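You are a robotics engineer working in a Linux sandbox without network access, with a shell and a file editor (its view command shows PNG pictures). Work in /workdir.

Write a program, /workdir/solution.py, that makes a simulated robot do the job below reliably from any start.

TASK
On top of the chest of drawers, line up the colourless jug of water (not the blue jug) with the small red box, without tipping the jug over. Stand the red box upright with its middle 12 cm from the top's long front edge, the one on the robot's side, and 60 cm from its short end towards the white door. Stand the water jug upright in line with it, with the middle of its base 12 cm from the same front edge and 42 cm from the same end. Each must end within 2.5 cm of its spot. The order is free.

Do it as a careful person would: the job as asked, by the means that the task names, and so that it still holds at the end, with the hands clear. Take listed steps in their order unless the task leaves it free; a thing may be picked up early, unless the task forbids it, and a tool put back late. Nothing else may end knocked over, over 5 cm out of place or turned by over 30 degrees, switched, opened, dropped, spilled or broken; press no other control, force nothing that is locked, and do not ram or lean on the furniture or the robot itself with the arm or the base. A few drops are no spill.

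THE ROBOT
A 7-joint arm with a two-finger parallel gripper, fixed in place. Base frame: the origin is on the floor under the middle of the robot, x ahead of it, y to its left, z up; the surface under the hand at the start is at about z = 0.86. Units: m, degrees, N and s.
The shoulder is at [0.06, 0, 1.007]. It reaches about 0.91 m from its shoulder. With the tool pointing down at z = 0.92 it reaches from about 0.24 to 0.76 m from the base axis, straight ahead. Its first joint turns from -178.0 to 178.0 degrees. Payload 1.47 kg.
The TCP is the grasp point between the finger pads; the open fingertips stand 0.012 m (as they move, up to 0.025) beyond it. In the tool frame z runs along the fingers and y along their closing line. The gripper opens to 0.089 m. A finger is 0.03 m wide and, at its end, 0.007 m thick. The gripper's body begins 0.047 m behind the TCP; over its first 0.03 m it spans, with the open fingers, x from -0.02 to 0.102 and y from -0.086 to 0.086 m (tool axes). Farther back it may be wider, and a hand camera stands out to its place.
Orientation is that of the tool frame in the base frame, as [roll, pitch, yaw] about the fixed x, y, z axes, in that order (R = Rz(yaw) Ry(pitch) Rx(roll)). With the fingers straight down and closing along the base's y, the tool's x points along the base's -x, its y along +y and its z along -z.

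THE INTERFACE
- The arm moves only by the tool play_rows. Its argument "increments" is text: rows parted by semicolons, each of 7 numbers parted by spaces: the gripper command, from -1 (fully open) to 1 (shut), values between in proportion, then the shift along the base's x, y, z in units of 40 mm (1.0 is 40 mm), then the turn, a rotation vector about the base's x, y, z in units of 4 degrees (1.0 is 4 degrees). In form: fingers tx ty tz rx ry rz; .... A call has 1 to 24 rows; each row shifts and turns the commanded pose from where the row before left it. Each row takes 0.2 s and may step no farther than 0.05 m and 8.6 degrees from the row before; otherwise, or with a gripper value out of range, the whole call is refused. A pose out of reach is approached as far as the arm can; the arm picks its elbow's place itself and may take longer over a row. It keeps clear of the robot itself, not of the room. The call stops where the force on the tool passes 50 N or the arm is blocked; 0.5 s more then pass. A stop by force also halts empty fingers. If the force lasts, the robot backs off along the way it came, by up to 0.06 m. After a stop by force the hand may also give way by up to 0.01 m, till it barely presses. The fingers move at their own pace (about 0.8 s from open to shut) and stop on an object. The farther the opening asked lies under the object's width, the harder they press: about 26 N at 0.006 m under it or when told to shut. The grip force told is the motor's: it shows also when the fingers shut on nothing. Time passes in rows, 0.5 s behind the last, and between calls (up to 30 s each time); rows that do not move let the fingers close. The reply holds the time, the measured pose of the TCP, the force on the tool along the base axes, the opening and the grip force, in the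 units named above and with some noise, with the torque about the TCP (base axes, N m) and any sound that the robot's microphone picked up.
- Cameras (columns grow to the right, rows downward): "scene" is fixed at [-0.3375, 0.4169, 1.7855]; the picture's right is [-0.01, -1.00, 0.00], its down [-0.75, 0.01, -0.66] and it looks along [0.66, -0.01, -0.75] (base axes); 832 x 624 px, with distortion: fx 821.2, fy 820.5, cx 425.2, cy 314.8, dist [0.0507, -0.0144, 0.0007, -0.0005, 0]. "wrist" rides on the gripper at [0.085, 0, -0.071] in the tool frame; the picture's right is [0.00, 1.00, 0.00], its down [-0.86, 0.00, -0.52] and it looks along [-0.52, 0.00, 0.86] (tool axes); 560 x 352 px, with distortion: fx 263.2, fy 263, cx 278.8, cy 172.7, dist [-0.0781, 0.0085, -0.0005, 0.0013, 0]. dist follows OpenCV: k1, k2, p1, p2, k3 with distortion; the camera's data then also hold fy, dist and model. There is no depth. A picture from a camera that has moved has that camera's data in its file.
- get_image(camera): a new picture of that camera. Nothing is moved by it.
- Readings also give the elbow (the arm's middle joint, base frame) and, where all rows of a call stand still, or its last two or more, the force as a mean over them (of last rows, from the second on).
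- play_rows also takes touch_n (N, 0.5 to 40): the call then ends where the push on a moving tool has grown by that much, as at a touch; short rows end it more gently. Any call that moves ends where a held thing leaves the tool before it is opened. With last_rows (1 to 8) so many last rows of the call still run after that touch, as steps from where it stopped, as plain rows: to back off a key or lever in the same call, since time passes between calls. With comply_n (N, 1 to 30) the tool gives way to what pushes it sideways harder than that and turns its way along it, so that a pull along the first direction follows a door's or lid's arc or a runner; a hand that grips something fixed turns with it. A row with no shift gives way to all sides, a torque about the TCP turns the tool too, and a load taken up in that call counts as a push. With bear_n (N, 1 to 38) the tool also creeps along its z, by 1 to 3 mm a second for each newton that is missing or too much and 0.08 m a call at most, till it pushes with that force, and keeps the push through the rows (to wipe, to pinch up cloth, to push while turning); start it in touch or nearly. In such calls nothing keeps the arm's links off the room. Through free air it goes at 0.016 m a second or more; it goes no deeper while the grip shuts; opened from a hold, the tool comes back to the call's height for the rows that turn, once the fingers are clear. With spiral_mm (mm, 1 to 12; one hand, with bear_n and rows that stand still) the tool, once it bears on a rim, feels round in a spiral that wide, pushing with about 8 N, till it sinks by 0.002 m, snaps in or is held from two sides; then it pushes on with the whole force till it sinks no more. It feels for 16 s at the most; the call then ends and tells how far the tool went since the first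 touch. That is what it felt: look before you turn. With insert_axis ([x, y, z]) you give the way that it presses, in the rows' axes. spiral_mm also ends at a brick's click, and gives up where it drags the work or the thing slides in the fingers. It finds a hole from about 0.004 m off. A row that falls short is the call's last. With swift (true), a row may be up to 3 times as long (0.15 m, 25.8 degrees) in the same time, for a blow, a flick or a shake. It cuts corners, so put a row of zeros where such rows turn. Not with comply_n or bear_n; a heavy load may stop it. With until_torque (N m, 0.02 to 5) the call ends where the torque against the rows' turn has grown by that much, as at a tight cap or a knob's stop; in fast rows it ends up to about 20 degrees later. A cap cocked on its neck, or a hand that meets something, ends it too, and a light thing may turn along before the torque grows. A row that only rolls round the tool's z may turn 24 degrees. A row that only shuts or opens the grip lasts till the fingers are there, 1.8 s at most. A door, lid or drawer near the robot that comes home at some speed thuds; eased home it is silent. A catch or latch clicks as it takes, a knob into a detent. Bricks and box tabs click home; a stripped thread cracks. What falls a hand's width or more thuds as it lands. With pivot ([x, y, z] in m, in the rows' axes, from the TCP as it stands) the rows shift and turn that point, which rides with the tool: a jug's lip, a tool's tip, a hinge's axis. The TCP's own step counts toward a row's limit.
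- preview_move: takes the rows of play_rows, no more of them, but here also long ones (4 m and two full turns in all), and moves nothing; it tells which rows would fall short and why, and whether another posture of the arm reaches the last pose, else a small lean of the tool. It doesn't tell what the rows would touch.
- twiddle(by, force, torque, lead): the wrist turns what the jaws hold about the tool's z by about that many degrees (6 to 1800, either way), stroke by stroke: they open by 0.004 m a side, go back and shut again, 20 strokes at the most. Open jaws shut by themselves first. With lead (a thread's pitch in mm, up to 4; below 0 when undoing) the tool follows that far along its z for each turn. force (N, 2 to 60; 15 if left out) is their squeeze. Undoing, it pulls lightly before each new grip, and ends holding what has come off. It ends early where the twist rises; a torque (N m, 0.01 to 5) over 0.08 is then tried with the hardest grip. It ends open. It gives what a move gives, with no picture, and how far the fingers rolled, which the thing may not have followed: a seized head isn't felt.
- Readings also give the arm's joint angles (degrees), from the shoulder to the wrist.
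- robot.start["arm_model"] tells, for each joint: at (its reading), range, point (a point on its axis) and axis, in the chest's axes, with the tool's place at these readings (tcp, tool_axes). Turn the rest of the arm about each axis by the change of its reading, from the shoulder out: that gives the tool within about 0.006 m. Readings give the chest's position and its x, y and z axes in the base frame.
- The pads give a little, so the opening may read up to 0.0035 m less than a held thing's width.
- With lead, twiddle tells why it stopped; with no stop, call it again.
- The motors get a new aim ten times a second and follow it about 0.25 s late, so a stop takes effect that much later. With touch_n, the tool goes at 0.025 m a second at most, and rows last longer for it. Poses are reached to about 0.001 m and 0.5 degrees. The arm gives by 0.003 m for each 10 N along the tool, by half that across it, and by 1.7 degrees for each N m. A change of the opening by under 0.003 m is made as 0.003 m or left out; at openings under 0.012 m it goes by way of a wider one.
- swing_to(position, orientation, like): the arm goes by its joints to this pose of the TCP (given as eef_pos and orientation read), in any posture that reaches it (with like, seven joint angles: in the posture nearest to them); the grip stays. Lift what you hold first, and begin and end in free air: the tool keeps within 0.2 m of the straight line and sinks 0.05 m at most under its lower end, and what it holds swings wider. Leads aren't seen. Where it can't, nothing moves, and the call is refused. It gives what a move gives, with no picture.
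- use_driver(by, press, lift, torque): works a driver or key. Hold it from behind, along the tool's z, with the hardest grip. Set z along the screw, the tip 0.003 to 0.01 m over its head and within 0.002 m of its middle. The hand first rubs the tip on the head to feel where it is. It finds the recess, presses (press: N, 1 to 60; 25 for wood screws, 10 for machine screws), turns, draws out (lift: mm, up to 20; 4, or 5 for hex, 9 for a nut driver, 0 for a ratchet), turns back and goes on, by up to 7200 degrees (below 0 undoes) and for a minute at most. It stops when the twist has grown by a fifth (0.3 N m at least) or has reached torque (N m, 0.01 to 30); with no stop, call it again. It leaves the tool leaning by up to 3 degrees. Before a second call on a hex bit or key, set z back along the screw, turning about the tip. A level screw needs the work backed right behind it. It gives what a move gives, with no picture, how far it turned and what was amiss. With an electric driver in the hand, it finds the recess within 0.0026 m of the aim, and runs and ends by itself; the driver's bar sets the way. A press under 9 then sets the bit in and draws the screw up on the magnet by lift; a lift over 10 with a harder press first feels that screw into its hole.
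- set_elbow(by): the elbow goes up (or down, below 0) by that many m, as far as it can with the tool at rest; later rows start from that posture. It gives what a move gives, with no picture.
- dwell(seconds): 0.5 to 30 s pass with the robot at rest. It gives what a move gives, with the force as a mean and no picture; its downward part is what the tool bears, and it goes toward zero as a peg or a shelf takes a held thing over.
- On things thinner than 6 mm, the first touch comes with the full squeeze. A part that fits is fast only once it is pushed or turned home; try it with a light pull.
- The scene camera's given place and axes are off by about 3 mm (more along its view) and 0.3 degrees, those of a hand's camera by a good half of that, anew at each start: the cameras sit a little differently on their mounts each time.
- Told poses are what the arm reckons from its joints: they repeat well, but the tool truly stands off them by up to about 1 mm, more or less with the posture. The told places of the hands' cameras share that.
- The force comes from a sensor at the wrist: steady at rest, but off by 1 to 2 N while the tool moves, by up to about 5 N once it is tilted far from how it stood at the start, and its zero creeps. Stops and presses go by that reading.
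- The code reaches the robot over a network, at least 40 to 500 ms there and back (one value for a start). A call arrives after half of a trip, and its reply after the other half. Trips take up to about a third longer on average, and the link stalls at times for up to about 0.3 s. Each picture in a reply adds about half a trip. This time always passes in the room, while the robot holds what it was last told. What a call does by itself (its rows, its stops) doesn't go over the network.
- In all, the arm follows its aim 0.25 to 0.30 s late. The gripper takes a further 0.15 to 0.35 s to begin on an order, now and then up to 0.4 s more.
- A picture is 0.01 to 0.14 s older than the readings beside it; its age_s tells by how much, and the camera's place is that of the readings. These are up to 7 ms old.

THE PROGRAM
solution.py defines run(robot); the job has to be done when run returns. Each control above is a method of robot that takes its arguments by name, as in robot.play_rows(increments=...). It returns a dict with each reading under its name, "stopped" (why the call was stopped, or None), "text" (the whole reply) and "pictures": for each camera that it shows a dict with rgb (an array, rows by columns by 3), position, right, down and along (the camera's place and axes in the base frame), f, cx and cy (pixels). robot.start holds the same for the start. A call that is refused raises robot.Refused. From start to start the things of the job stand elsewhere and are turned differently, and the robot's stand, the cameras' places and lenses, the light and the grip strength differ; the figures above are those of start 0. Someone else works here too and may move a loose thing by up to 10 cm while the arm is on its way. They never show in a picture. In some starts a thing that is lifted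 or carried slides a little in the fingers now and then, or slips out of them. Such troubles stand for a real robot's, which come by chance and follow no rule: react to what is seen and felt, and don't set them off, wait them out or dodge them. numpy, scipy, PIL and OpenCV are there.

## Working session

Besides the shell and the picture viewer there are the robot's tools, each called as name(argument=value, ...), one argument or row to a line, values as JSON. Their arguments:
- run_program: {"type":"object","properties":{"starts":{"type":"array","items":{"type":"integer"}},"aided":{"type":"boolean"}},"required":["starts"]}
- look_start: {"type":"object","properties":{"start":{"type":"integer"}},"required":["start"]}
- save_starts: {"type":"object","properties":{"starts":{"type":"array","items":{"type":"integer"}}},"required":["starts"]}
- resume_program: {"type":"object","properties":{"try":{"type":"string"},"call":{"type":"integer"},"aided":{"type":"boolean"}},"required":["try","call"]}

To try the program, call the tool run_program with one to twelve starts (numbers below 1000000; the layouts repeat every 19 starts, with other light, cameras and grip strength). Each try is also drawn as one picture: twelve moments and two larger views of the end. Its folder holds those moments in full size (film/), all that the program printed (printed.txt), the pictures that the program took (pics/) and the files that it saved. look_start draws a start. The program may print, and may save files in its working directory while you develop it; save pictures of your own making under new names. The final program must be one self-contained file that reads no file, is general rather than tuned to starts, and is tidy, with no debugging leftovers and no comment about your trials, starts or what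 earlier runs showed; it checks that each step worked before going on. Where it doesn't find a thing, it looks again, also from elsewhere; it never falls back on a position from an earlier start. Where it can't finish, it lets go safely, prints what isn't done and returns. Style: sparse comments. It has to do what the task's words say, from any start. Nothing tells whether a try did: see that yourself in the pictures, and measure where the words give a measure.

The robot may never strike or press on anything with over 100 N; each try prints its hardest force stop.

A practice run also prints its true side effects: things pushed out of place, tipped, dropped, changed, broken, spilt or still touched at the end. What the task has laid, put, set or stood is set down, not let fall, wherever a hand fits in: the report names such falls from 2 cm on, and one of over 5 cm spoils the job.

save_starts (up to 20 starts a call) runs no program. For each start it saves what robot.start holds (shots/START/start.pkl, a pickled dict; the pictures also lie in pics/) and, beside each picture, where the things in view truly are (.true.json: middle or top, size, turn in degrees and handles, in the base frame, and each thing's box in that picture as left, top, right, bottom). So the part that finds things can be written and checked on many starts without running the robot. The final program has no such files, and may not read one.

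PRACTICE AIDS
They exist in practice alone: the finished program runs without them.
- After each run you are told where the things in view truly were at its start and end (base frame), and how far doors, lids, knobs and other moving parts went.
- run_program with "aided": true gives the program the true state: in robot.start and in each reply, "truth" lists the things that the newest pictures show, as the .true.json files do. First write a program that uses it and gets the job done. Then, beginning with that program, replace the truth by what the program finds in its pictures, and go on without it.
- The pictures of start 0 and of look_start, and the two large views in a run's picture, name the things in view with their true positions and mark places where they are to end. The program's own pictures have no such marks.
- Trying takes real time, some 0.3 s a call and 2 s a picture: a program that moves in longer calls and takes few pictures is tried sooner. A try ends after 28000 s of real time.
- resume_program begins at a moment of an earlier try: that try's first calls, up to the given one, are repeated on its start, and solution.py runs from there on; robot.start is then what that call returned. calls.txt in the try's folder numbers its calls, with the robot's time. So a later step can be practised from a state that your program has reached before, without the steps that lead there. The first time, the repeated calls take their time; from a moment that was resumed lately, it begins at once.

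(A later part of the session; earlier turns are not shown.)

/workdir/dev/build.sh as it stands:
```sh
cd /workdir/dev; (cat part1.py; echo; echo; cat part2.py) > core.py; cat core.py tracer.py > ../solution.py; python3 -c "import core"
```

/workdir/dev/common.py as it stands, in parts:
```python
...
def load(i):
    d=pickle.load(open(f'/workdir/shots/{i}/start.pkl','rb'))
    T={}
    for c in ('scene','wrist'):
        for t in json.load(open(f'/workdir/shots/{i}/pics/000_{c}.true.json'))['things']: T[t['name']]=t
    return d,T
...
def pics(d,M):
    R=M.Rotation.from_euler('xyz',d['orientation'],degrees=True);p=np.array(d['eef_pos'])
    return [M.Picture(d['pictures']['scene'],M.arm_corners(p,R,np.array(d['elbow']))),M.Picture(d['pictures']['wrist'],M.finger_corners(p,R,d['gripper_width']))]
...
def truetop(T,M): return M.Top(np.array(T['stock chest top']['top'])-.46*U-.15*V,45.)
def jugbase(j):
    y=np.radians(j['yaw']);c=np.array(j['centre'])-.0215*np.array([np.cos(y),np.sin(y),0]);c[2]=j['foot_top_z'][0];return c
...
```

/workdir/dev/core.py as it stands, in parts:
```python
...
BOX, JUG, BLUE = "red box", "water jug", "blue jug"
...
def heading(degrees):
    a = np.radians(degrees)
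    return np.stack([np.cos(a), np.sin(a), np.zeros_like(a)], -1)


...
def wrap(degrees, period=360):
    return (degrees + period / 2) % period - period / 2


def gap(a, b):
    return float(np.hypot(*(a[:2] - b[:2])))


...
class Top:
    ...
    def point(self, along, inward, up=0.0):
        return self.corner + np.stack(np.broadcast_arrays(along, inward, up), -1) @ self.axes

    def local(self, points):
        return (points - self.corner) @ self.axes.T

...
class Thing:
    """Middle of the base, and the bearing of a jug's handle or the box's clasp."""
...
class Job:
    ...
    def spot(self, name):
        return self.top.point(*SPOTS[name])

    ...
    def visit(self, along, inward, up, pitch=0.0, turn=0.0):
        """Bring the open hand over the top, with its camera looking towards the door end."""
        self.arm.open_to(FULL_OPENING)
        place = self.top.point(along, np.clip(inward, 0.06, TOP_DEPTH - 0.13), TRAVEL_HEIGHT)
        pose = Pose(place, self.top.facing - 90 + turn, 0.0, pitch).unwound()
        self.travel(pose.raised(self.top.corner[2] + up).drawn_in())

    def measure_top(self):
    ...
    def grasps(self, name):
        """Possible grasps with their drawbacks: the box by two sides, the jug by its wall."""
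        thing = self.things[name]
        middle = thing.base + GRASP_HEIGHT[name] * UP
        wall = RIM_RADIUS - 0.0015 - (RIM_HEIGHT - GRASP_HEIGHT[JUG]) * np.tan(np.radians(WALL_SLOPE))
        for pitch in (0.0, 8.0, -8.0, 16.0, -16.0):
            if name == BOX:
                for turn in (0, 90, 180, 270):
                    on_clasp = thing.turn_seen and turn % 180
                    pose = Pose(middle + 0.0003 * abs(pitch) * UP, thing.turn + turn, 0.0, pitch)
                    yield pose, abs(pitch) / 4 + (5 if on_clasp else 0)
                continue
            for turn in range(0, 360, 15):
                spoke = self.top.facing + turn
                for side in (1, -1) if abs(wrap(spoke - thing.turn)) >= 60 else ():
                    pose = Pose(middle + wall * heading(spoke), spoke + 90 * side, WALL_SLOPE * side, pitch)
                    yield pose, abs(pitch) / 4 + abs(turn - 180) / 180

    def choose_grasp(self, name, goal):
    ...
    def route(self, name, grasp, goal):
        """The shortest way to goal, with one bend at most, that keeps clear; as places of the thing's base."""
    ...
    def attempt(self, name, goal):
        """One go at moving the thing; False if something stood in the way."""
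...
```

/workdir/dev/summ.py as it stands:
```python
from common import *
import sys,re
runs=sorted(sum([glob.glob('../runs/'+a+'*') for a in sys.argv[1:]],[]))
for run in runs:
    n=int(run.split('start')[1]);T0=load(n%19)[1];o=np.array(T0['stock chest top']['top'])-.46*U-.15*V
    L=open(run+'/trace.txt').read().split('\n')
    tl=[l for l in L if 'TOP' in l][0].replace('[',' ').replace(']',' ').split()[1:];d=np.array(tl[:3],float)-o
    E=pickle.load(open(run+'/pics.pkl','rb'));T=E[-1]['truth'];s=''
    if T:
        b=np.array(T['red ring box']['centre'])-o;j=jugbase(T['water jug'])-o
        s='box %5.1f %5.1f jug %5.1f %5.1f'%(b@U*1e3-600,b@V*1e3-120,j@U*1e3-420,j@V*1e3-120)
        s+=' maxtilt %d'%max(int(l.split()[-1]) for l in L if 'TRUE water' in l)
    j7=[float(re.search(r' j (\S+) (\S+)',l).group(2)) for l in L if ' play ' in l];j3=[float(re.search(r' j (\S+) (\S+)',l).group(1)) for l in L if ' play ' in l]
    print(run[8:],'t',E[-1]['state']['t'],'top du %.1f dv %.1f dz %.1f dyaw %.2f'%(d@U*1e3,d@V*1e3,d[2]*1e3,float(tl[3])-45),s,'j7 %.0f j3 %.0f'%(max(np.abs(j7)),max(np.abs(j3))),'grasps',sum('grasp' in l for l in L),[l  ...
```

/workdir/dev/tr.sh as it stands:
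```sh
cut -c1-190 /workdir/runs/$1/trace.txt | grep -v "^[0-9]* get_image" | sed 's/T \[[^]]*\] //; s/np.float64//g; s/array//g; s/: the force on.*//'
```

```bash
cd /workdir/dev; python3 summ.py 012 | cut -c1-170; cat > moves.py <<'E'
from common import *
import sys,re
# where the box went when it was not held
for run in sorted(sum([glob.glob('../runs/'+a+'*') for a in sys.argv[1:]],[])):
    n=int(run.split('start')[1]);T0=load(n%19)[1];o=np.array(T0['stock chest top']['top'])-.46*U-.15*V
    last={};w=0.089;tcp=None;t=0;out=[]
    for l in open(run+'/trace.txt'):
        m=re.match(r'\d+ play (\S+) \[(.*?)\].* w (\S+)',l)
        if m: pw=w;t=float(m[1]);tcp=np.array(eval(m[2]));w=float(m[3])
        m=re.match(r'\s+TRUE (.*?) \[(.*?)\] (\S+)',l)
        if m and 'lid' not in m[1]:
            p=np.array(eval(m[2]));k=m[1]
            held=(k=='red ring box' and (0.047<w<0.06 or 0.047<pw<0.06)) or (k=='water jug' and (w<0.02 or pw<0.02)) if tcp is not None else False
            if k in last and np.linalg.norm(p-last[k])>0.004 and not held:
                a,b=last[k]-o,p-o
                out.append(f"{k} t{t} ({a@U:.3f},{a@V:.3f})->({b@U:.3f},{b@V:.3f}) tcp d{np.linalg.norm((tcp-last[k])[:2]):.2f} h{tcp[2]-.86:.2f}")
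            last[k]=p
    if out: print(run[8:],out)
E
python3 moves.py 009 010 011 012; grep -h "inhand water" ../runs/01[12]*/trace.txt | awk '{print $NF}' | sort -n | head -5
```

```text
012_start100 t 106.0 top du -0.4 dv -2.1 dz 0.7 dyaw 0.03 box   1.4  -1.1 jug   0.2  -0.9 maxtilt 1 j7 110 j3 47 grasps 3 ['Moving the red box: it is no longer where it w
012_start101 t 92.7 top du 1.7 dv -3.3 dz 1.7 dyaw -0.04 box   4.2  -3.9 jug   3.1  -1.3 maxtilt 0 j7 126 j3 34 grasps 3 ['Moving the red box: it is no longer where it wa
012_start102 t 71.3 top du 0.8 dv -6.3 dz -1.2 dyaw -0.07 box   2.1  -3.2 jug   1.0  -2.0 maxtilt 0 j7 115 j3 30 grasps 2 []
012_start103 t 84.1 top du 3.6 dv -2.6 dz 3.4 dyaw -0.11 box   4.2  -2.5 jug   3.3  -0.6 maxtilt 0 j7 117 j3 28 grasps 2 []
012_start104 t 74.9 top du 1.4 dv -3.0 dz 0.6 dyaw -0.14 box   0.7  -1.8 jug   1.7   0.2 maxtilt 0 j7 121 j3 53 grasps 2 []
012_start105 t 74.6 top du 0.1 dv -4.6 dz -1.5 dyaw -0.16 box   2.1  -1.8 jug   1.0  -3.4 maxtilt 1 j7 110 j3 14 grasps 2 []
012_start106 t 117.2 top du 3.6 dv -4.0 dz -0.5 dyaw -0.07 box   2.1  -1.8 jug   4.0   0.1 maxtilt 0 j7 110 j3 21 grasps 3 ["Moving the water jug: stopped in row 14: the 
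012_start107 t 101.9 top du 2.4 dv -4.0 dz 3.2 dyaw -0.03 box   0.0  -3.9 jug   1.1  -2.3 maxtilt 0 j7 117 j3 55 grasps 3 ['Moving the red box: it is no longer where it w
012_start108 t 87.4 top du 3.4 dv -5.5 dz -0.1 dyaw -0.11 box   2.8  -3.9 jug   4.6  -3.0 maxtilt 0 j7 121 j3 42 grasps 2 []
012_start109 t 97.4 top du 3.9 dv -2.5 dz 2.8 dyaw -0.11 box   2.1  -1.8 jug   6.2  -3.1 maxtilt 1 j7 122 j3 54 grasps 2 []
009_start6 ['red ring box t21.0 (0.709,0.154)->(0.664,0.190) tcp d0.00 h0.09', 'red ring box t21.0 (0.664,0.190)->(0.638,0.209) tcp d0.06 h0.09']
010_start13 ['red ring box t89.9 (0.712,0.143)->(0.660,0.120) tcp d0.00 h0.03']
010_start14 ['red ring box t78.7 (0.611,0.110)->(0.606,0.103) tcp d0.00 h0.08', 'red ring box t81.6 (0.606,0.103)->(0.564,0.042) tcp d0.01 h0.04']
011_start159 ['red ring box t17.0 (0.672,0.160)->(0.693,0.212) tcp d0.00 h0.09']
011_start172 ['red ring box t27.6 (0.669,0.146)->(0.649,0.093) tcp d0.00 h0.08']
012_start100 ['red ring box t19.3 (0.708,0.114)->(0.694,0.097) tcp d0.00 h0.09', 'red ring box t19.3 (0.694,0.097)->(0.670,0.070) tcp d0.02 h0.09', 'red ring box t22.5 (0.670,0.070)->(0.644,0.041) tcp d0.06 h0.20']
012_start101 ['red ring box t16.4 (0.709,0.154)->(0.740,0.164) tcp d0.00 h0.09', 'red ring box t16.4 (0.740,0.164)->(0.758,0.170) tcp d0.03 h0.09']
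012_start107 ['red ring box t15.9 (0.693,0.127)->(0.702,0.127) tcp d0.00 h0.09', 'red ring box t15.9 (0.702,0.127)->(0.750,0.129) tcp d0.01 h0.09', 'red ring box t19.0 (0.750,0.129)->(0.765,0.129) tcp d0.06 h0.20']
0.32
0.32
0.33
0.33
0.33
```

```bash
cd /workdir/dev; cat > stage.py <<'E'
import sys,pickle,json
S=json.loads(sys.argv[1])
D={tuple(pickle.load(open(f'/workdir/shots/{k}/start.pkl','rb'))['eef_pos']):v for k,v in S.items()}
code=f'''
STAGE={D!r}
_work=Job.work
def _staged(self):
    k=min(STAGE,key=lambda k:np.linalg.norm(np.array(k)-self.arm.state['eef_pos']))
    self.measure_top()
    for n,u,v in STAGE[k]:
        n={{'b':BOX,'j':JUG}}[n]
        for _ in range(4):
            c=self.placings[n]
            self.attempt(n,self.top.point(u,v))
            if self.placings[n]>c: break
    self.visit(0.4,0.1,0.28)
    print('STAGED',{{n:self.top.local(t.base).round(3) for n,t in self.things.items()}})
    r=self.arm.robot
    self.arm.state['pictures']={{**r.get_image(camera='scene')['pictures'],**r.get_image(camera='wrist')['pictures']}}
    self.things.clear();self.placings.clear();self.failures.clear();self.top=None
    _work(self)
Job.work=_staged
'''
open('/workdir/solution.py','w').write(open('core.py').read()+code+open('tracer.py').read())
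E
python3 stage.py '{"7":[["b",0.75,0.23]],"6":[["b",0.60,0.033]],"2":[["b",0.72,0.25],["j",0.60,0.12],["b",0.42,0.12]],"3":[["j",0.42,0.12],["b",0.535,0.12]],"0":[["j",0.17,0.34],["b",0.83,0.08]],"4":[["b",0.25,0.30],["j",0.72,0.20]]}'
```

```text
(no output)
```

run_program(
  starts=[7,6,2,3,0,4],
  aided=true,
)

```text
start 7: the program ran to its end; ended at 88 s after 64 calls; force stops 0; side effects: none; picture: runs/013_start7/film.png
truly, at the start (base frame, m): red ring box middle [0.189, 0.631, 0.873], turned -39.0 degrees; stock chest top top [0.332, 0.474, 0.86], turned 45.0 degrees; water jug middle [0.416, 0.493, 0.928], turned -55.0 degrees; jug of bath detergent middle [0.694, 0.297, 0.928], turned -45.0 degrees; wire drawer middle [0.538, 0.265, 0.78], slid to 0.0 (shut 0.0, open 0.26)
truly, at the end (base frame, m): red ring box middle [0.205, 0.551, 0.873], turned -39.0 degrees; stock chest top top [0.332, 0.474, 0.86], turned 45.0 degrees; water jug middle [0.346, 0.405, 0.928], turned -55.0 degrees; red ring box lid middle [0.205, 0.551, 0.89], turned to -0.0 degrees (shut 0.0, open 100.0); signets drawer middle [0.331, 0.472, 0.78], slid to 0.0 (shut 0.0, open 0.26); finished drawer middle [0.124, 0.679, 0.78], slid to 0.0 (shut 0.0, open 0.26)
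truly, parts that move: wire drawer slides from 0 (shut) to 260 (open) mm: 0 at the start, 0 to 0 on the way, 0 at the end; red ring box lid turns from 0 (shut) to 100 (open) degrees: -0 at the start, -0 to -0 on the way, -0 at the end; signets drawer slides from 0 (shut) to 260 (open) mm: 0 at the start, 0 to 0 on the way, 0 at the end; finished drawer slides from 0 (shut) to 260 (open) mm: 0 at the start, 0 to 0 on the way, 0 at the end; sheet drawer slides from 0 (shut) to 260 (open) mm: 0 at the start, 0 to 0 on the way, 0 at the end; stones drawer slides from 0 (shut) to 260 (open) mm: 0 at the start, 0 to 0 on the way, 0 at the end; scrap drawer slides from 0 (shut) to 260 (open) mm: 0 at the start, 0 to 0 on the way, 0 at the end; orders drawer slides from 0 (shut) to 260 (open) mm: 0 at the start, 0 to 0 on the way, 0 at the end
Moving the red box: there is no room for the hand.
Moving the red box: there is no room for the hand.
Moving the red box: there is no room for the hand.
Moving the red box: there is no room for the hand.
STAGED {'red box': array([0.67 , 0.164, 0.   ]), 'water jug': array([0.432, 0.23 , 0.   ]), 'blue jug': array([0.099, 0.284, 0.   ])}
Done: the red box stands 0.3 cm from its spot.
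Done: the water jug stands 0.2 cm from its spot.

start 6: the program ran to its end; ended at 198 s after 102 calls; force stops 0; side effects: none; picture: runs/013_start6/film.png
truly, at the start (base frame, m): red ring box middle [0.159, 0.511, 0.873], turned 146.0 degrees; stock chest top top [0.332, 0.332, 0.86], turned 45.0 degrees; water jug middle [0.413, 0.244, 0.928], turned -55.0 degrees; red ring box lid middle [0.159, 0.511, 0.89], turned to -0.0 degrees (shut 0.0, open 100.0)
truly, at the end (base frame, m): red ring box middle [0.208, 0.41, 0.873], turned 145.0 degrees; stock chest top top [0.332, 0.332, 0.86], turned 45.0 degrees; water jug middle [0.347, 0.266, 0.928], turned -56.0 degrees; red ring box lid middle [0.208, 0.41, 0.89], turned to -0.0 degrees (shut 0.0, open 100.0)
truly, parts that move: red ring box lid turns from 0 (shut) to 100 (open) degrees: -0 at the start, -0 to -0 on the way, -0 at the end; signets drawer slides from 0 (shut) to 260 (open) mm: 0 at the start, 0 to 0 on the way, 0 at the end
Moving the red box: stopped in row 10: the force on the tool changed by as much as was asked; the commanded pose now lies on the row's line, as far along as the tool got.
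STAGED {'red box': array([0.6  , 0.033, 0.   ]), 'water jug': array([0.359, 0.151, 0.   ]), 'blue jug': array([0.1  , 0.294, 0.   ])}
Moving the red box: stopped in row 16: the force on the tool changed by as much as was asked; the commanded pose now lies on the row's line, as far along as the tool got.
Done: the red box stands 0.1 cm from its spot.
Done: the water jug stands 0.0 cm from its spot.

start 2: the program ran to its end; ended at 352 s after 197 calls; force stops 0; side effects: none; picture: runs/013_start2/film.png
truly, at the start (base frame, m): red ring box middle [0.143, 0.567, 0.873], turned 0.0 degrees; stock chest top top [0.332, 0.403, 0.86], turned 45.0 degrees; water jug middle [0.51, 0.333, 0.928], turned -55.0 degrees; wire drawer middle [0.538, 0.194, 0.78], slid to 0.0 (shut 0.0, open 0.26); signets drawer middle [0.331, 0.401, 0.78], slid to 0.0 (shut 0.0, open 0.26)
truly, at the end (base frame, m): red ring box middle [0.208, 0.481, 0.873], turned 0.0 degrees; stock chest top top [0.332, 0.403, 0.86], turned 45.0 degrees; water jug middle [0.347, 0.335, 0.928], turned -60.0 degrees; red ring box lid middle [0.208, 0.481, 0.89], turned to -0.0 degrees (shut 0.0, open 100.0); signets drawer middle [0.331, 0.401, 0.78], slid to 0.0 (shut 0.0, open 0.26); finished drawer middle [0.124, 0.608, 0.78], slid to 0.0 (shut 0.0, open 0.26)
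truly, parts that move: wire drawer slides from 0 (shut) to 260 (open) mm: 0 at the start, 0 to 0 on the way, 0 at the end; signets drawer slides from 0 (shut) to 260 (open) mm: 0 at the start, 0 to 0 on the way, 0 at the end; red ring box lid turns from 0 (shut) to 100 (open) degrees: -0 at the start, -0 to -0 on the way, -0 at the end; sheet drawer slides from 0 (shut) to 260 (open) mm: 0 at the start, 0 to 0 on the way, 0 at the end; stones drawer slides from 0 (shut) to 260 (open) mm: 0 at the start, 0 to 0 on the way, 0 at the end; scrap drawer slides from 0 (shut) to 260 (open) mm: 0 at the start, 0 to 0 on the way, 0 at the end; orders drawer slides from 0 (shut) to 260 (open) mm: 0 at the start, 0 to 0 on the way, 0 at the end; tools drawer slides from 0 (shut) to 260 (open) mm: 0 at the start, 0 to 0 on the way, 0 at the end
Moving the red box: it is not between the fingers.
Moving the red box: it has slid in the fingers.
STAGED {'red box': array([0.42, 0.12, 0.  ]), 'water jug': array([0.601, 0.12 , 0.   ]), 'blue jug': array([0.068, 0.322, 0.   ])}
Moving the red box: there is no room for the hand.
Moving the water jug: its way is blocked.
Done: the red box stands 0.1 cm from its spot.
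Done: the water jug stands 0.2 cm from its spot.

start 3: the program ran to its end; ended at 181 s after 92 calls; force stops 0; side effects: none; picture: runs/013_start3/film.png
truly, at the start (base frame, m): red ring box middle [0.151, 0.546, 0.873], turned -15.0 degrees; stock chest top top [0.332, 0.403, 0.86], turned 45.0 degrees; water jug middle [0.475, 0.273, 0.928], turned -55.0 degrees; red ring box lid middle [0.151, 0.546, 0.89], turned to -0.0 degrees (shut 0.0, open 100.0); finished drawer middle [0.124, 0.608, 0.78], slid to 0.0 (shut 0.0, open 0.26)
truly, at the end (base frame, m): red ring box middle [0.207, 0.481, 0.873], turned -16.0 degrees; stock chest top top [0.332, 0.403, 0.86], turned 45.0 degrees; water jug middle [0.345, 0.335, 0.928], turned -56.0 degrees; red ring box lid middle [0.207, 0.481, 0.89], turned to -0.0 degrees (shut 0.0, open 100.0); signets drawer middle [0.331, 0.401, 0.78], slid to 0.0 (shut 0.0, open 0.26); finished drawer middle [0.124, 0.608, 0.78], slid to 0.0 (shut 0.0, open 0.26)
truly, parts that move: red ring box lid turns from 0 (shut) to 100 (open) degrees: -0 at the start, -0 to -0 on the way, -0 at the end; finished drawer slides from 0 (shut) to 260 (open) mm: 0 at the start, 0 to 0 on the way, 0 at the end; wire drawer slides from 0 (shut) to 260 (open) mm: 0 at the start, 0 to 0 on the way, 0 at the end; signets drawer slides from 0 (shut) to 260 (open) mm: 0 at the start, 0 to 0 on the way, 0 at the end; tools drawer slides from 0 (shut) to 260 (open) mm: 0 at the start, 0 to 0 on the way, 0 at the end; stones drawer slides from 0 (shut) to 260 (open) mm: 0 at the start, 0 to 0 on the way, 0 at the end; spare drawer slides from 0 (shut) to 260 (open) mm: 0 at the start, 0 to 0 on the way, 0 at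 the end; orders drawer slides from 0 (shut) to 260 (open) mm: 0 at the start, 0 to 0 on the way, 0 at the end
Moving the water jug: stopped in row 14: the force on the tool changed by as much as was asked; the commanded pose now lies on the row's line, as far along as the tool got.
STAGED {'red box': array([0.535, 0.12 , 0.   ]), 'water jug': array([0.42, 0.12, 0.  ]), 'blue jug': array([0.099, 0.292, 0.   ])}
Done: the red box stands 0.2 cm from its spot.
Done: the water jug stands 0.2 cm from its spot.

start 0: the program ran to its end; ended at 225 s after 119 calls; force stops 0; side effects: none; picture: runs/013_start0/film.png
truly, at the start (base frame, m): red ring box middle [0.132, 0.518, 0.873], turned 45.0 degrees; stock chest top top [0.297, 0.368, 0.86], turned 45.0 degrees; water jug middle [0.59, 0.087, 0.928], turned -55.0 degrees; jug of bath detergent middle [0.705, 0.2, 0.928], turned -45.0 degrees; wire drawer middle [0.502, 0.159, 0.78], slid to 0.0 (shut 0.0, open 0.26); signets drawer middle [0.295, 0.366, 0.78], slid to 0.0 (shut 0.0, open 0.26)
truly, at the end (base frame, m): red ring box middle [0.174, 0.441, 0.873], turned 45.0 degrees; stock chest top top [0.297, 0.368, 0.86], turned 45.0 degrees; water jug middle [0.313, 0.298, 0.928], turned -56.0 degrees; red ring box lid middle [0.174, 0.441, 0.89], turned to 0.0 degrees (shut 0.0, open 100.0); signets drawer middle [0.295, 0.366, 0.78], slid to 0.0 (shut 0.0, open 0.26); finished drawer middle [0.088, 0.573, 0.78], slid to 0.0 (shut 0.0, open 0.26)
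truly, parts that move: wire drawer slides from 0 (shut) to 260 (open) mm: 0 at the start, 0 to 0 on the way, 0 at the end; signets drawer slides from 0 (shut) to 260 (open) mm: 0 at the start, 0 to 0 on the way, 0 at the end; red ring box lid turns from 0 (shut) to 100 (open) degrees: -0 at the start, -0 to -0 on the way, 0 at the end; finished drawer slides from 0 (shut) to 260 (open) mm: 0 at the start, 0 to 0 on the way, 0 at the end; tools drawer slides from 0 (shut) to 260 (open) mm: 0 at the start, 0 to 0 on the way, 0 at the end; sheet drawer slides from 0 (shut) to 260 (open) mm: 0 at the start, 0 to 0 on the way, 0 at the end; stones drawer slides from 0 (shut) to 260 (open) mm: 0 at the start, 0 to 0 on the way, 0 at the end; scrap drawer slides from 0 (shut) to 260 (open) mm: 0 at the start, 0 to 0 on the way, 0 at the end
Moving the water jug: its way is blocked.
Moving the water jug: its way is blocked.
Moving the water jug: its way is blocked.
Moving the water jug: its way is blocked.
STAGED {'red box': array([0.829, 0.08 , 0.   ]), 'water jug': array([0.074, 0.166, 0.   ]), 'blue jug': array([0.073, 0.323, 0.   ])}
Done: the red box stands 0.2 cm from its spot.
Done: the water jug stands 0.1 cm from its spot.

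start 4: the program ran to its end; ended at 252 s after 154 calls; force stops 0; side effects: none; picture: runs/013_start4/film.png
truly, at the start (base frame, m): red ring box middle [0.081, 0.529, 0.873], turned 53.0 degrees; stock chest top top [0.297, 0.368, 0.86], turned 45.0 degrees; water jug middle [0.526, 0.123, 0.928], turned -55.0 degrees; signets drawer middle [0.295, 0.366, 0.78], slid to 0.0 (shut 0.0, open 0.26); red ring box lid middle [0.081, 0.529, 0.89], turned to -0.0 degrees (shut 0.0, open 100.0)
truly, at the end (base frame, m): red ring box middle [0.172, 0.445, 0.873], turned 50.0 degrees; stock chest top top [0.297, 0.368, 0.86], turned 45.0 degrees; water jug middle [0.311, 0.3, 0.928], turned -55.0 degrees; red ring box lid middle [0.172, 0.445, 0.89], turned to 0.0 degrees (shut 0.0, open 100.0); signets drawer middle [0.295, 0.366, 0.78], slid to 0.0 (shut 0.0, open 0.26); finished drawer middle [0.088, 0.573, 0.78], slid to 0.0 (shut 0.0, open 0.26)
truly, parts that move: signets drawer slides from 0 (shut) to 260 (open) mm: 0 at the start, 0 to 0 on the way, 0 at the end; red ring box lid turns from 0 (shut) to 100 (open) degrees: -0 at the start, -0 to 0.2 on the way, 0 at the end; wire drawer slides from 0 (shut) to 260 (open) mm: 0 at the start, 0 to 0 on the way, 0 at the end; finished drawer slides from 0 (shut) to 260 (open) mm: 0 at the start, 0 to 0 on the way, 0 at the end; sheet drawer slides from 0 (shut) to 260 (open) mm: 0 at the start, 0 to 0 on the way, 0 at the end; scrap drawer slides from 0 (shut) to 260 (open) mm: 0 at the start, 0 to 0 on the way, 0 at the end; stones drawer slides from 0 (shut) to 260 (open) mm: 0 at the start, 0 to 0 on the way, 0 at the end; orders drawer slides from 0 (shut) to 260 (open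) mm: 0 at the start, 0 to 0 on the way, 0 at the end
Moving the red box: it is not between the fingers.
Moving the red box: stopped in row 15: the force on the tool changed by as much as was asked; the commanded pose now lies on the row's line, as far along as the tool got.
STAGED {'red box': array([0.251, 0.301, 0.   ]), 'water jug': array([0.719, 0.2  , 0.   ]), 'blue jug': array([0.099, 0.3  , 0.   ])}
Done: the red box stands 0.1 cm from its spot.
Done: the water jug stands 0.2 cm from its spot.
```

```bash
cd /workdir/dev; sh build.sh; cat > t_reach.py <<'E'
from common import *
import core as M,sys
from types import SimpleNamespace as NS
rng=np.random.default_rng(0)
for name,key in ((M.BOX,'red ring box'),(M.JUG,'water jug')):
  tot=0;bad=0;pit={}
  for n in range(19):
    d,T=load(n);top=truetop(T,M)
    job=M.Job(NS(start=d));job.top=top
    f=[]
    for a in range(0,360,30):
      for r in (0.06,0.10):
        b=np.array(T['red ring box']['centre']);b[2]=.86
        job.things={M.BOX:M.Thing(b,T['red ring box']['yaw']+180,True),M.JUG:M.Thing(jugbase(T['water jug']),-55.,True)}
        if 'jug of bath detergent' in T: job.things[M.BLUE]=M.Thing(jugbase(T['jug of bath detergent']),-45.,True)
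        if name==M.JUG: job.things[M.BOX].base=job.spot(M.BOX)
        t=job.things[name];t.base=t.base+r*M.heading(float(a));t.turn+=rng.uniform(-10,10)
        u,v,_=top.local(t.base)
        m=0.03 if name==M.BOX else 0.05
        if not(m<u<.92-m and m<v<.42-m) or any(M.gap(t.base,o.base)<0.12 for k,o in job.things.items() if k!=name): continue
        tot+=1
        try:
            g=job.choose_grasp(name,job.spot(name));job.route(name,g,job.spot(name));pit[g.pitch,g.roll]=pit.get((g.pitch,g.roll),0)+1
        except M.Trouble as e:
            bad+=1;f.append((round(float(u),2),round(float(v),2),round(M.gap(t.base,M.SHOULDER),3),str(e)[:12]))
    if f: print(name,n,f)
  print(name,bad,'of',tot,pit)
E
python3 t_reach.py
```

```text
red box 0 of 440 {(0.0, 0.0): 408, (8.0, 0.0): 19, (16.0, 0.0): 6, (-16.0, 0.0): 3, (-8.0, 0.0): 4}
water jug 0 of 378 {(0.0, 3.5): 377, (8.0, 3.5): 1}
```

```bash
cd /workdir/dev; sed -i 's/for pitch in (0.0, 8.0, -8.0, 16.0, -16.0):/for pitch in (0.0, 8.0, -8.0, 16.0, -16.0, 24.0, -24.0):/' part2.py; sh build.sh; python3 - <<'E'
from common import *
import core as M
from types import SimpleNamespace as NS
for n in (7,9,10,16):
    d,T=load(n);top=truetop(T,M)
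    job=M.Job(NS(start=d));job.top=top
    o=[]
    for u,v in ((.72,.2),(.73,.21),(.74,.22),(.75,.23),(.76,.24),(.78,.25)):
        job.things={M.BOX:M.Thing(top.point(u,v),T['red ring box']['yaw']+180,True),M.JUG:M.Thing(jugbase(T['water jug']),-55.,True)}
        try:
            g=job.choose_grasp(M.BOX,job.spot(M.BOX));o.append((u,v,g.pitch,round(M.wrap(g.yaw-T['red ring box']['yaw']))))
        except M.Trouble: o.append((u,v,None))
    print(n,o)
E
python3 stage.py '{"7":[["b",0.74,0.22]],"9":[["b",0.75,0.22]],"10":[["b",0.75,0.21]],"16":[["b",0.74,0.22]]}'
```

```text
7 [(0.72, 0.2, 16.0, 0), (0.73, 0.21, 24.0, 0), (0.74, 0.22, -16.0, 90), (0.75, 0.23, -24.0, 90), (0.76, 0.24, -24.0, 90), (0.78, 0.25, None)]
9 [(0.72, 0.2, 8.0, -90), (0.73, 0.21, 16.0, -90), (0.74, 0.22, 16.0, -90), (0.75, 0.23, 16.0, -90), (0.76, 0.24, 24.0, -90), (0.78, 0.25, 24.0, -90)]
10 [(0.72, 0.2, 8.0, -180), (0.73, 0.21, 16.0, -180), (0.74, 0.22, 16.0, -180), (0.75, 0.23, 16.0, -180), (0.76, 0.24, 24.0, -180), (0.78, 0.25, 24.0, -180)]
16 [(0.72, 0.2, -8.0, -180), (0.73, 0.21, -16.0, -180), (0.74, 0.22, -16.0, -180), (0.75, 0.23, -24.0, -180), (0.76, 0.24, None), (0.78, 0.25, None)]
```

run_program(
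  starts=[7,9,10,16],
  aided=true,
)

```text
start 7: the program ran to its end; ended at 117 s after 78 calls; force stops 0; side effects: none; picture: runs/014_start7/film.png
truly, at the start (base frame, m): red ring box middle [0.189, 0.631, 0.873], turned -39.0 degrees; stock chest top top [0.332, 0.474, 0.86], turned 45.0 degrees; water jug middle [0.416, 0.493, 0.928], turned -55.0 degrees; jug of bath detergent middle [0.694, 0.297, 0.928], turned -45.0 degrees; wire drawer middle [0.538, 0.265, 0.78], slid to 0.0 (shut 0.0, open 0.26)
truly, at the end (base frame, m): red ring box middle [0.206, 0.55, 0.873], turned -40.0 degrees; stock chest top top [0.332, 0.474, 0.86], turned 45.0 degrees; water jug middle [0.346, 0.406, 0.928], turned -56.0 degrees; red ring box lid middle [0.206, 0.55, 0.89], turned to -0.0 degrees (shut 0.0, open 100.0); signets drawer middle [0.331, 0.472, 0.78], slid to 0.0 (shut 0.0, open 0.26); finished drawer middle [0.124, 0.679, 0.78], slid to 0.0 (shut 0.0, open 0.26)
truly, parts that move: wire drawer slides from 0 (shut) to 260 (open) mm: 0 at the start, 0 to 0 on the way, 0 at the end; red ring box lid turns from 0 (shut) to 100 (open) degrees: -0 at the start, -0 to 0.1 on the way, -0 at the end; signets drawer slides from 0 (shut) to 260 (open) mm: 0 at the start, 0 to 0 on the way, 0 at the end; finished drawer slides from 0 (shut) to 260 (open) mm: 0 at the start, 0 to 0 on the way, 0 at the end; sheet drawer slides from 0 (shut) to 260 (open) mm: 0 at the start, 0 to 0 on the way, 0 at the end; stones drawer slides from 0 (shut) to 260 (open) mm: 0 at the start, 0 to 0 on the way, 0 at the end; scrap drawer slides from 0 (shut) to 260 (open) mm: 0 at the start, 0 to 0 on the way, 0 at the end; orders drawer slides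 from 0 (shut) to 260 (open) mm: 0 at the start, 0 to 0 on the way, 0 at the end
STAGED {'red box': array([0.74, 0.22, 0.  ]), 'water jug': array([0.433, 0.23 , 0.   ]), 'blue jug': array([0.099, 0.284, 0.   ])}
Done: the red box stands 0.2 cm from its spot.
Done: the water jug stands 0.1 cm from its spot.

start 9: the program ran to its end; ended at 145 s after 88 calls; force stops 0; side effects: none; picture: runs/014_start9/film.png
truly, at the start (base frame, m): red ring box middle [0.156, 0.607, 0.873], turned -13.0 degrees; stock chest top top [0.332, 0.474, 0.86], turned 45.0 degrees; water jug middle [0.425, 0.454, 0.928], turned -55.0 degrees; wire drawer middle [0.538, 0.265, 0.78], slid to 0.0 (shut 0.0, open 0.26); jug of bath detergent middle [0.721, 0.325, 0.928], turned -45.0 degrees; signets drawer middle [0.331, 0.472, 0.78], slid to 0.0 (shut 0.0, open 0.26)
truly, at the end (base frame, m): red ring box middle [0.206, 0.552, 0.873], turned -14.0 degrees; stock chest top top [0.332, 0.474, 0.86], turned 45.0 degrees; water jug middle [0.347, 0.41, 0.928], turned -53.0 degrees; red ring box lid middle [0.206, 0.552, 0.89], turned to 0.0 degrees (shut 0.0, open 100.0); signets drawer middle [0.331, 0.472, 0.78], slid to 0.0 (shut 0.0, open 0.26); finished drawer middle [0.124, 0.679, 0.78], slid to 0.0 (shut 0.0, open 0.26)
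truly, parts that move: wire drawer slides from 0 (shut) to 260 (open) mm: 0 at the start, 0 to 0 on the way, 0 at the end; signets drawer slides from 0 (shut) to 260 (open) mm: 0 at the start, 0 to 0 on the way, 0 at the end; red ring box lid turns from 0 (shut) to 100 (open) degrees: -0 at the start, -0 to -0 on the way, 0 at the end; finished drawer slides from 0 (shut) to 260 (open) mm: 0 at the start, 0 to 0 on the way, 0 at the end; sheet drawer slides from 0 (shut) to 260 (open) mm: 0 at the start, 0 to 0 on the way, 0 at the end; stones drawer slides from 0 (shut) to 260 (open) mm: 0 at the start, 0 to 0 on the way, 0 at the end; orders drawer slides from 0 (shut) to 260 (open) mm: 0 at the start, 0 to 0 on the way, 0 at the end; tools drawer slides from 0 (shut) to 260 (open) mm: 0 at the start, 0 to 0 on the way, 0 at the end
Moving the red box: stopped in row 13: the force on the tool changed by as much as was asked; the commanded pose now lies on the row's line, as far along as the tool got.
STAGED {'red box': array([0.75 , 0.221, 0.   ]), 'water jug': array([0.397, 0.207, 0.   ]), 'blue jug': array([0.098, 0.322, 0.   ])}
Done: the red box stands 0.3 cm from its spot.
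Done: the water jug stands 0.3 cm from its spot.

start 10: the program ran to its end; ended at 121 s after 76 calls; force stops 0; side effects: none; picture: runs/014_start10/film.png
truly, at the start (base frame, m): red ring box middle [0.159, 0.624, 0.873], turned 94.0 degrees; stock chest top top [0.332, 0.474, 0.86], turned 45.0 degrees; water jug middle [0.422, 0.374, 0.928], turned -55.0 degrees; red ring box lid middle [0.159, 0.623, 0.89], turned to -0.0 degrees (shut 0.0, open 100.0); signets drawer middle [0.331, 0.472, 0.78], slid to 0.0 (shut 0.0, open 0.26); finished drawer middle [0.124, 0.679, 0.78], slid to 0.0 (shut 0.0, open 0.26)
truly, at the end (base frame, m): red ring box middle [0.205, 0.551, 0.873], turned 93.0 degrees; stock chest top top [0.332, 0.474, 0.86], turned 45.0 degrees; water jug middle [0.347, 0.408, 0.928], turned -52.0 degrees; red ring box lid middle [0.205, 0.551, 0.89], turned to -0.0 degrees (shut 0.0, open 100.0); signets drawer middle [0.331, 0.472, 0.78], slid to 0.0 (shut 0.0, open 0.26); finished drawer middle [0.124, 0.679, 0.78], slid to 0.0 (shut 0.0, open 0.26)
truly, parts that move: red ring box lid turns from 0 (shut) to 100 (open) degrees: -0 at the start, -0 to -0 on the way, -0 at the end; signets drawer slides from 0 (shut) to 260 (open) mm: 0 at the start, 0 to 0 on the way, 0 at the end; finished drawer slides from 0 (shut) to 260 (open) mm: 0 at the start, 0 to 0 on the way, 0 at the end; wire drawer slides from 0 (shut) to 260 (open) mm: 0 at the start, 0 to 0 on the way, 0 at the end; sheet drawer slides from 0 (shut) to 260 (open) mm: 0 at the start, 0 to 0 on the way, 0 at the end; stones drawer slides from 0 (shut) to 260 (open) mm: 0 at the start, 0 to 0 on the way, 0 at the end; orders drawer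 slides from 0 (shut) to 260 (open) mm: 0 at the start, 0 to 0 on the way, 0 at the end; tools drawer slides from 0 (shut) to 260 (open) mm: 0 at the start, 0 to 0 on the way, 0 at the end
STAGED {'red box': array([0.75 , 0.211, 0.   ]), 'water jug': array([0.343, 0.15 , 0.   ]), 'blue jug': array([0.099, 0.297, 0.   ])}
Done: the red box stands 0.4 cm from its spot.
Done: the water jug stands 0.2 cm from its spot.

start 16: the program ran to its end; ended at 255 s after 194 calls; force stops 0; side effects: none; picture: runs/014_start16/film.png
truly, at the start (base frame, m): red ring box middle [0.159, 0.611, 0.873], turned -141.0 degrees; stock chest top top [0.332, 0.474, 0.86], turned 45.0 degrees; water jug middle [0.511, 0.286, 0.928], turned -55.0 degrees
truly, at the end (base frame, m): red ring box middle [0.183, 0.725, 0.873], turned -141.0 degrees; stock chest top top [0.332, 0.474, 0.86], turned 45.0 degrees; water jug middle [0.349, 0.406, 0.928], turned -51.0 degrees; red ring box lid middle [0.183, 0.725, 0.89], turned to 0.0 degrees (shut 0.0, open 100.0)
truly, parts that move: wire drawer slides from 0 (shut) to 260 (open) mm: 0 at the start, 0 to 0 on the way, 0 at the end; red ring box lid turns from 0 (shut) to 100 (open) degrees: -0 at the start, -0 to 0.1 on the way, 0 at the end; finished drawer slides from 0 (shut) to 260 (open) mm: 0 at the start, 0 to 0 on the way, 0 at the end; sheet drawer slides from 0 (shut) to 260 (open) mm: 0 at the start, 0 to 0 on the way, 0 at the end; signets drawer slides from 0 (shut) to 260 (open) mm: 0 at the start, 0 to 0 on the way, 0 at the end; stones drawer slides from 0 (shut) to 260 (open) mm: 0 at the start, 0 to 0 on the way, 0 at the end; orders drawer slides from 0 (shut) to 260 (open) mm: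 0 at the start, 0 to 0 on the way, 0 at the end; scrap drawer slides from 0 (shut) to 260 (open) mm: 0 at the start, 0 to 0 on the way, 0 at the end
Moving the red box: it is not between the fingers.
STAGED {'red box': array([0.74 , 0.221, 0.   ]), 'water jug': array([0.22, 0.15, 0.  ]), 'blue jug': array([0.099, 0.314, 0.   ])}
Moving the red box: the arm fell short.
Moving the red box: the arm fell short.
Moving the red box: the arm fell short.
Moving the red box: the arm fell short.
Moving the red box: the arm fell short.
Moving the red box: the arm fell short.
Moving the red box: the arm fell short.
Moving the red box: the arm fell short.
Moving the red box: the arm fell short.
Moving the red box: the arm fell short.
Moving the red box: the arm fell short.
Moving the red box: the arm fell short.
Moving the red box: the arm fell short.
Moving the red box: the arm fell short.
Moving the red box: the arm fell short.
Moving the red box: the arm fell short.
Moving the red box: the arm fell short.
Moving the red box: the arm fell short.
Moving the red box: the arm fell short.
Not done: the red box stands 17.7 cm from its spot.
Done: the water jug stands 0.1 cm from its spot.
```

```bash
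cd /workdir/dev; sh build.sh; sh tr.sh 014_start16 | awk '/TOP/{c++} c==2' | head -24; sed -n '/TOP/,$p' ../runs/014_start16/trace.txt | sed -n 14,34p | cut -c1-400; python3 - <<'E'
from common import *
E=pickle.load(open('../runs/014_start16/pics.pkl','rb'))
for e in E[8:22]: print(e['n'],e['state']['eef_pos'],e['state']['orientation'],e['state']['joint angles'],e['state']['elbow'])
print(load(16)[0]['arm_model'])
E
```

```text
   TOP [0.5458 0.0448 0.8679] 45.18362689055424
48 play 77.5 [0.161, 0.618, 1.0677] [-179.8, 0.1, 135.1] F [0.7, 0.4, 0.0] w 0.0887 0.0 j -40.8 -64.8  
   seen {'red box': (([0.1773, 0.7278, 0.8679]), 39.6, True)}
   grasp red box Pose(position=([0.1773, 0.7278, 0.9031]), yaw=(39.55718888516935), roll=0.0, pitch=-24.0)
50 play 79.2 [0.1634, 0.6311, 1.0669] [-179.9, 4.1, 149.5] F [0.2, 0.4, -0.1] w 0.0887 0.0 j -34.5 -74.4  
51 play 80.4 [0.1597, 0.6109, 1.0683] [-179.9, 4.1, 149.5] F [0.0, 0.2, 0.2] w 0.0887 0.0 j -35.8 -76.8  
52 play 82.2 [0.2335, 0.5249, 1.1679] [-180.0, 0.0, 134.9] F [0.0, 0.2, 0.1] w 0.0887 0.0 j -38.7 -71.6  
   seen {'water jug': (([0.4939, 0.3074, 0.8679]), -54.0, True)}
54 play 84.2 [0.1603, 0.6197, 1.068] [179.9, -0.2, 135.4] F [0.1, 0.7, -0.1] w 0.0887 0.0 j -32.6 -63.0  
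   seen {'red box': (([0.1775, 0.7276, 0.8679]), 39.4, True)}
   grasp red box Pose(position=([0.1775, 0.7276, 0.9031]), yaw=(39.379817098628905), roll=0.0, pitch=-24.0)
56 play 86.0 [0.1627, 0.6314, 1.0678] [179.8, 3.6, 148.1] F [0.0, 0.8, 0.1] w 0.0887 0.1 j -27.3 -71.1  
57 play 87.4 [0.1595, 0.6118, 1.0679] [179.8, 3.6, 148.1] F [0.2, 0.5, -0.1] w 0.0887 0.2 j -27.3 -73.2  
58 play 89.2 [0.233, 0.5247, 1.1682] [179.9, 0.0, 135.3] F [-0.3, 0.6, 0.2] w 0.0887 0.1 j -29.8 -69.8  
   seen {'water jug': (([0.4941, 0.3068, 0.8679]), -54.0, True)}
60 play 91.2 [0.1598, 0.6198, 1.0677] [179.9, 0.0, 135.4] F [0.1, 0.8, 0.3] w 0.0887 0.0 j -28.0 -61.6  
   seen {'red box': (([0.1774, 0.7277, 0.8679]), 39.8, True)}
   grasp red box Pose(position=([0.1774, 0.7277, 0.9031]), yaw=(39.79155383565762), roll=0.0, pitch=-24.0)
62 play 92.8 [0.1617, 0.6322, 1.0665] [-179.8, 3.4, 147.9] F [0.2, 0.6, 0.0] w 0.0887 0.1 j -21.8 -70.5  
63 play 94.1 [0.1596, 0.6124, 1.0678] [-179.7, 3.4, 147.9] F [0.2, 0.4, 0.0] w 0.0887 0.0 j -22.6 -71.9  
64 play 95.9 [0.2322, 0.5246, 1.1683] [179.8, 0.3, 135.4] F [0.1, 0.6, 0.0] w 0.0887 0.2 j -25.2 -68.7  
   seen {'water jug': (([0.4944, 0.307 , 0.8679]), -54.0, True)}
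66 play 97.9 [0.1595, 0.6194, 1.0679] [180.0, 0.0, 135.2] F [0.1, 0.3, 0.2] w 0.0887 0.1 j -20.2 -59.4  
   seen {'red box': (([0.1777, 0.7278, 0.8679]), 39.7, True)}
14 get_image wrist
   inhand red box [-0.0793 -0.0371 -0.0377] exp [-0.0002  0.001  -0.0343] 
15 play 24.0 [0.1506, 0.6067, 1.0692] [-180.0, 24.0, -140.8] F [0.6, 0.4, 0.2] T [-0.03, 0.05, 0.01] w 0.0887 0.0 j -41.6 -133.0  
16 play 27.6 [0.1501, 0.6087, 1.067] [179.9, 0.1, 134.8] F [0.4, 0.4, 0.0] T [-0.05, 0.06, 0.0] w 0.0887 0.1 j -46.4 -65.4  
17 get_image wrist
   seen {'red box': (array([0.073 , 0.5751, 0.8681]), 38.7, True)}
18 play 29.3 [0.0861, 0.5869, 1.0683] [179.8, 0.0, 135.3] F [0.2, 0.5, 0.2] T [-0.07, 0.03, 0.0] w 0.0887 0.0 j -46.7 -59.6  
19 get_image wrist
   seen {'red box': (array([0.073 , 0.5752, 0.8681]), 39.5, True)}
   grasp red box Pose(position=array([0.073 , 0.5752, 0.9033]), yaw=np.float64(39.45360983707624), roll=0.0, pitch=-24.0)
20 play 33.1 [0.0721, 0.5751, 1.0684] [-179.8, 24.1, -140.6] F [0.2, 0.5, -0.2] T [-0.04, -0.02, -0.01] w 0.0887 0.1 j -34.6 -119.4  
21 play 34.7 [0.0744, 0.5752, 0.9629] [-179.8, 24.0, -140.7] F [0.4, 0.3, -0.1] T [-0.01, 0.01, 0.02] w 0.0887 0.1 j -36.3 -115.8  
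22 get_image wrist
   seen {'red box': (array([0.0694, 0.5688, 0.8678]), 39.0, True)}
   route 2
23 play 36.2 [0.0682, 0.5685, 0.9558] [-179.9, 24.0, -140.7] F [0.3, 0.5, -0.4] T [-0.02, -0.01, 0.0] w 0.0887 0.0 j -36.1 -114.0  
24 play 39.4 [0.0698, 0.5688, 0.9027] [179.7, 24.0, -140.9] F [0.3, 0.7, -0.2] T [-0.07, -0.01, -0.01] w 0.0887 0.0 j -34.2 -112.6  
25 get_image wrist
   inhand red box [ 0.0018  0.0019 -0.0391] exp [-0.0004 -0.     -0.0349] 
26 play 41.4 [0.07, 0.5687, 0.9028] [179.6, 24.0, -140.9] F [0.5, 0.6, -0.1] T [-0.06, 0.02, 0.0] w 0.0499 14.5 j -34.3 -112.6  
27 get_image wrist
17 [0.1501, 0.6087, 1.067] [179.9, 0.1, 134.8] [106.5, 38.1, -46.4, 56.1, 26.5, 94.9, -65.4] [0.037, 0.211, 1.2149]
19 [0.0861, 0.5869, 1.0683] [179.8, 0.0, 135.3] [118.4, 29.8, -46.7, 68.7, 21.2, 89.7, -59.6] [0.0091, 0.174, 1.2431]
22 [0.0744, 0.5752, 0.9629] [-179.8, 24.0, -140.7] [128.2, 13.5, -36.3, 109.7, -16.0, 46.3, -115.8] [0.0171, 0.1051, 1.2819]
25 [0.0698, 0.5688, 0.9027] [179.7, 24.0, -140.9] [126.4, 17.1, -34.2, 115.7, -16.5, 37.0, -112.6] [0.0082, 0.1199, 1.2742]
27 [0.07, 0.5687, 0.9028] [179.6, 24.0, -140.9] [126.4, 17.0, -34.3, 115.8, -16.5, 37.0, -112.6] [0.0082, 0.1199, 1.2742]
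29 [0.0695, 0.5688, 0.9175] [179.6, 24.0, -140.9] [128.8, 16.0, -36.7, 114.9, -15.8, 39.0, -113.6] [0.0091, 0.114, 1.2772]
31 [0.121, 0.643, 0.9179] [179.7, 24.0, -140.9] [114.7, 29.2, -30.4, 97.0, -5.7, 41.6, -125.8] [0.0081, 0.1769, 1.2408]
33 [0.1739, 0.7215, 0.9174] [179.8, 24.1, -140.8] [101.7, 45.9, -25.9, 69.5, 1.6, 50.4, -134.2] [0.033, 0.2432, 1.177]
41 [0.3331, 0.397, 1.1475] [-180.0, -0.3, 135.1] [95.4, 4.1, -42.4, 83.5, 3.0, 93.4, -81.9] [0.0901, 0.063, 1.2959]
41 [0.3331, 0.397, 1.1475] [-180.0, -0.3, 135.1] [95.4, 4.1, -42.4, 83.5, 3.0, 93.4, -81.9] [0.0901, 0.063, 1.2959]
43 [0.5582, 0.2479, 1.14] [-179.9, 0.0, 134.9] [58.2, 27.1, -50.5, 60.6, 20.9, 100.7, -119.9] [0.18, 0.1171, 1.2532]
45 [0.389, 0.4171, 1.1907] [179.8, -9.9, 134.9] [75.4, 22.3, -44.5, 56.2, 26.4, 107.6, -93.9] [0.132, 0.1319, 1.264]
47 [0.2183, 0.5872, 1.1742] [-179.9, -20.1, 135.2] [86.7, 30.4, -37.0, 49.0, 38.3, 99.7, -72.3] [0.102, 0.183, 1.2381]
49 [0.161, 0.618, 1.0677] [-179.8, 0.1, 135.1] [99.9, 40.9, -40.8, 48.7, 25.6, 97.5, -64.8] [0.0551, 0.2252, 1.2022]
{'at': [82.7, -38.13, -39.98, 104.52, -24.24, 105.01, -137.51], 'range': [[-175.0, 175.0], [-116.0, 118.0], [-175.0, 175.0], [-3.0, 181.0], [-175.0, 175.0], [-95.0, 178.0], [-175.0, 175.0]], 'point': [[0.06, 0.0, 0.0], [0.06, 0.0, 0.0], [0.037, -0.1795, 0.2305], [0.0745, -0.1524, 0.2553], [0.3259, 0.0355, 0.4128], [0.3259, 0.0355, 0.4128], [0.382, 0.0871, 0.316]], 'axis': [[0.0, 0.0, 1.0], [-0.9919, 0.127, 0.0], [-0.0784, -0.6125, 0.7866], [-0.6959, 0.5986, 0.3967], [0.7107, 0.6534, 0.2608], [-0.6769, 0.7361, 0.0005], [0.0011, 0.0016, -1.0]], 'slides': [False, False, False, False, False, False, False], 'tcp': [0.3821, 0.0873, 0.1662], 'tool_axes': [[-1.0, -0.002, -0.0011], [-0.002, 1.0, 0.0016], [0.0011, 0.0016, -1.0]]}
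```

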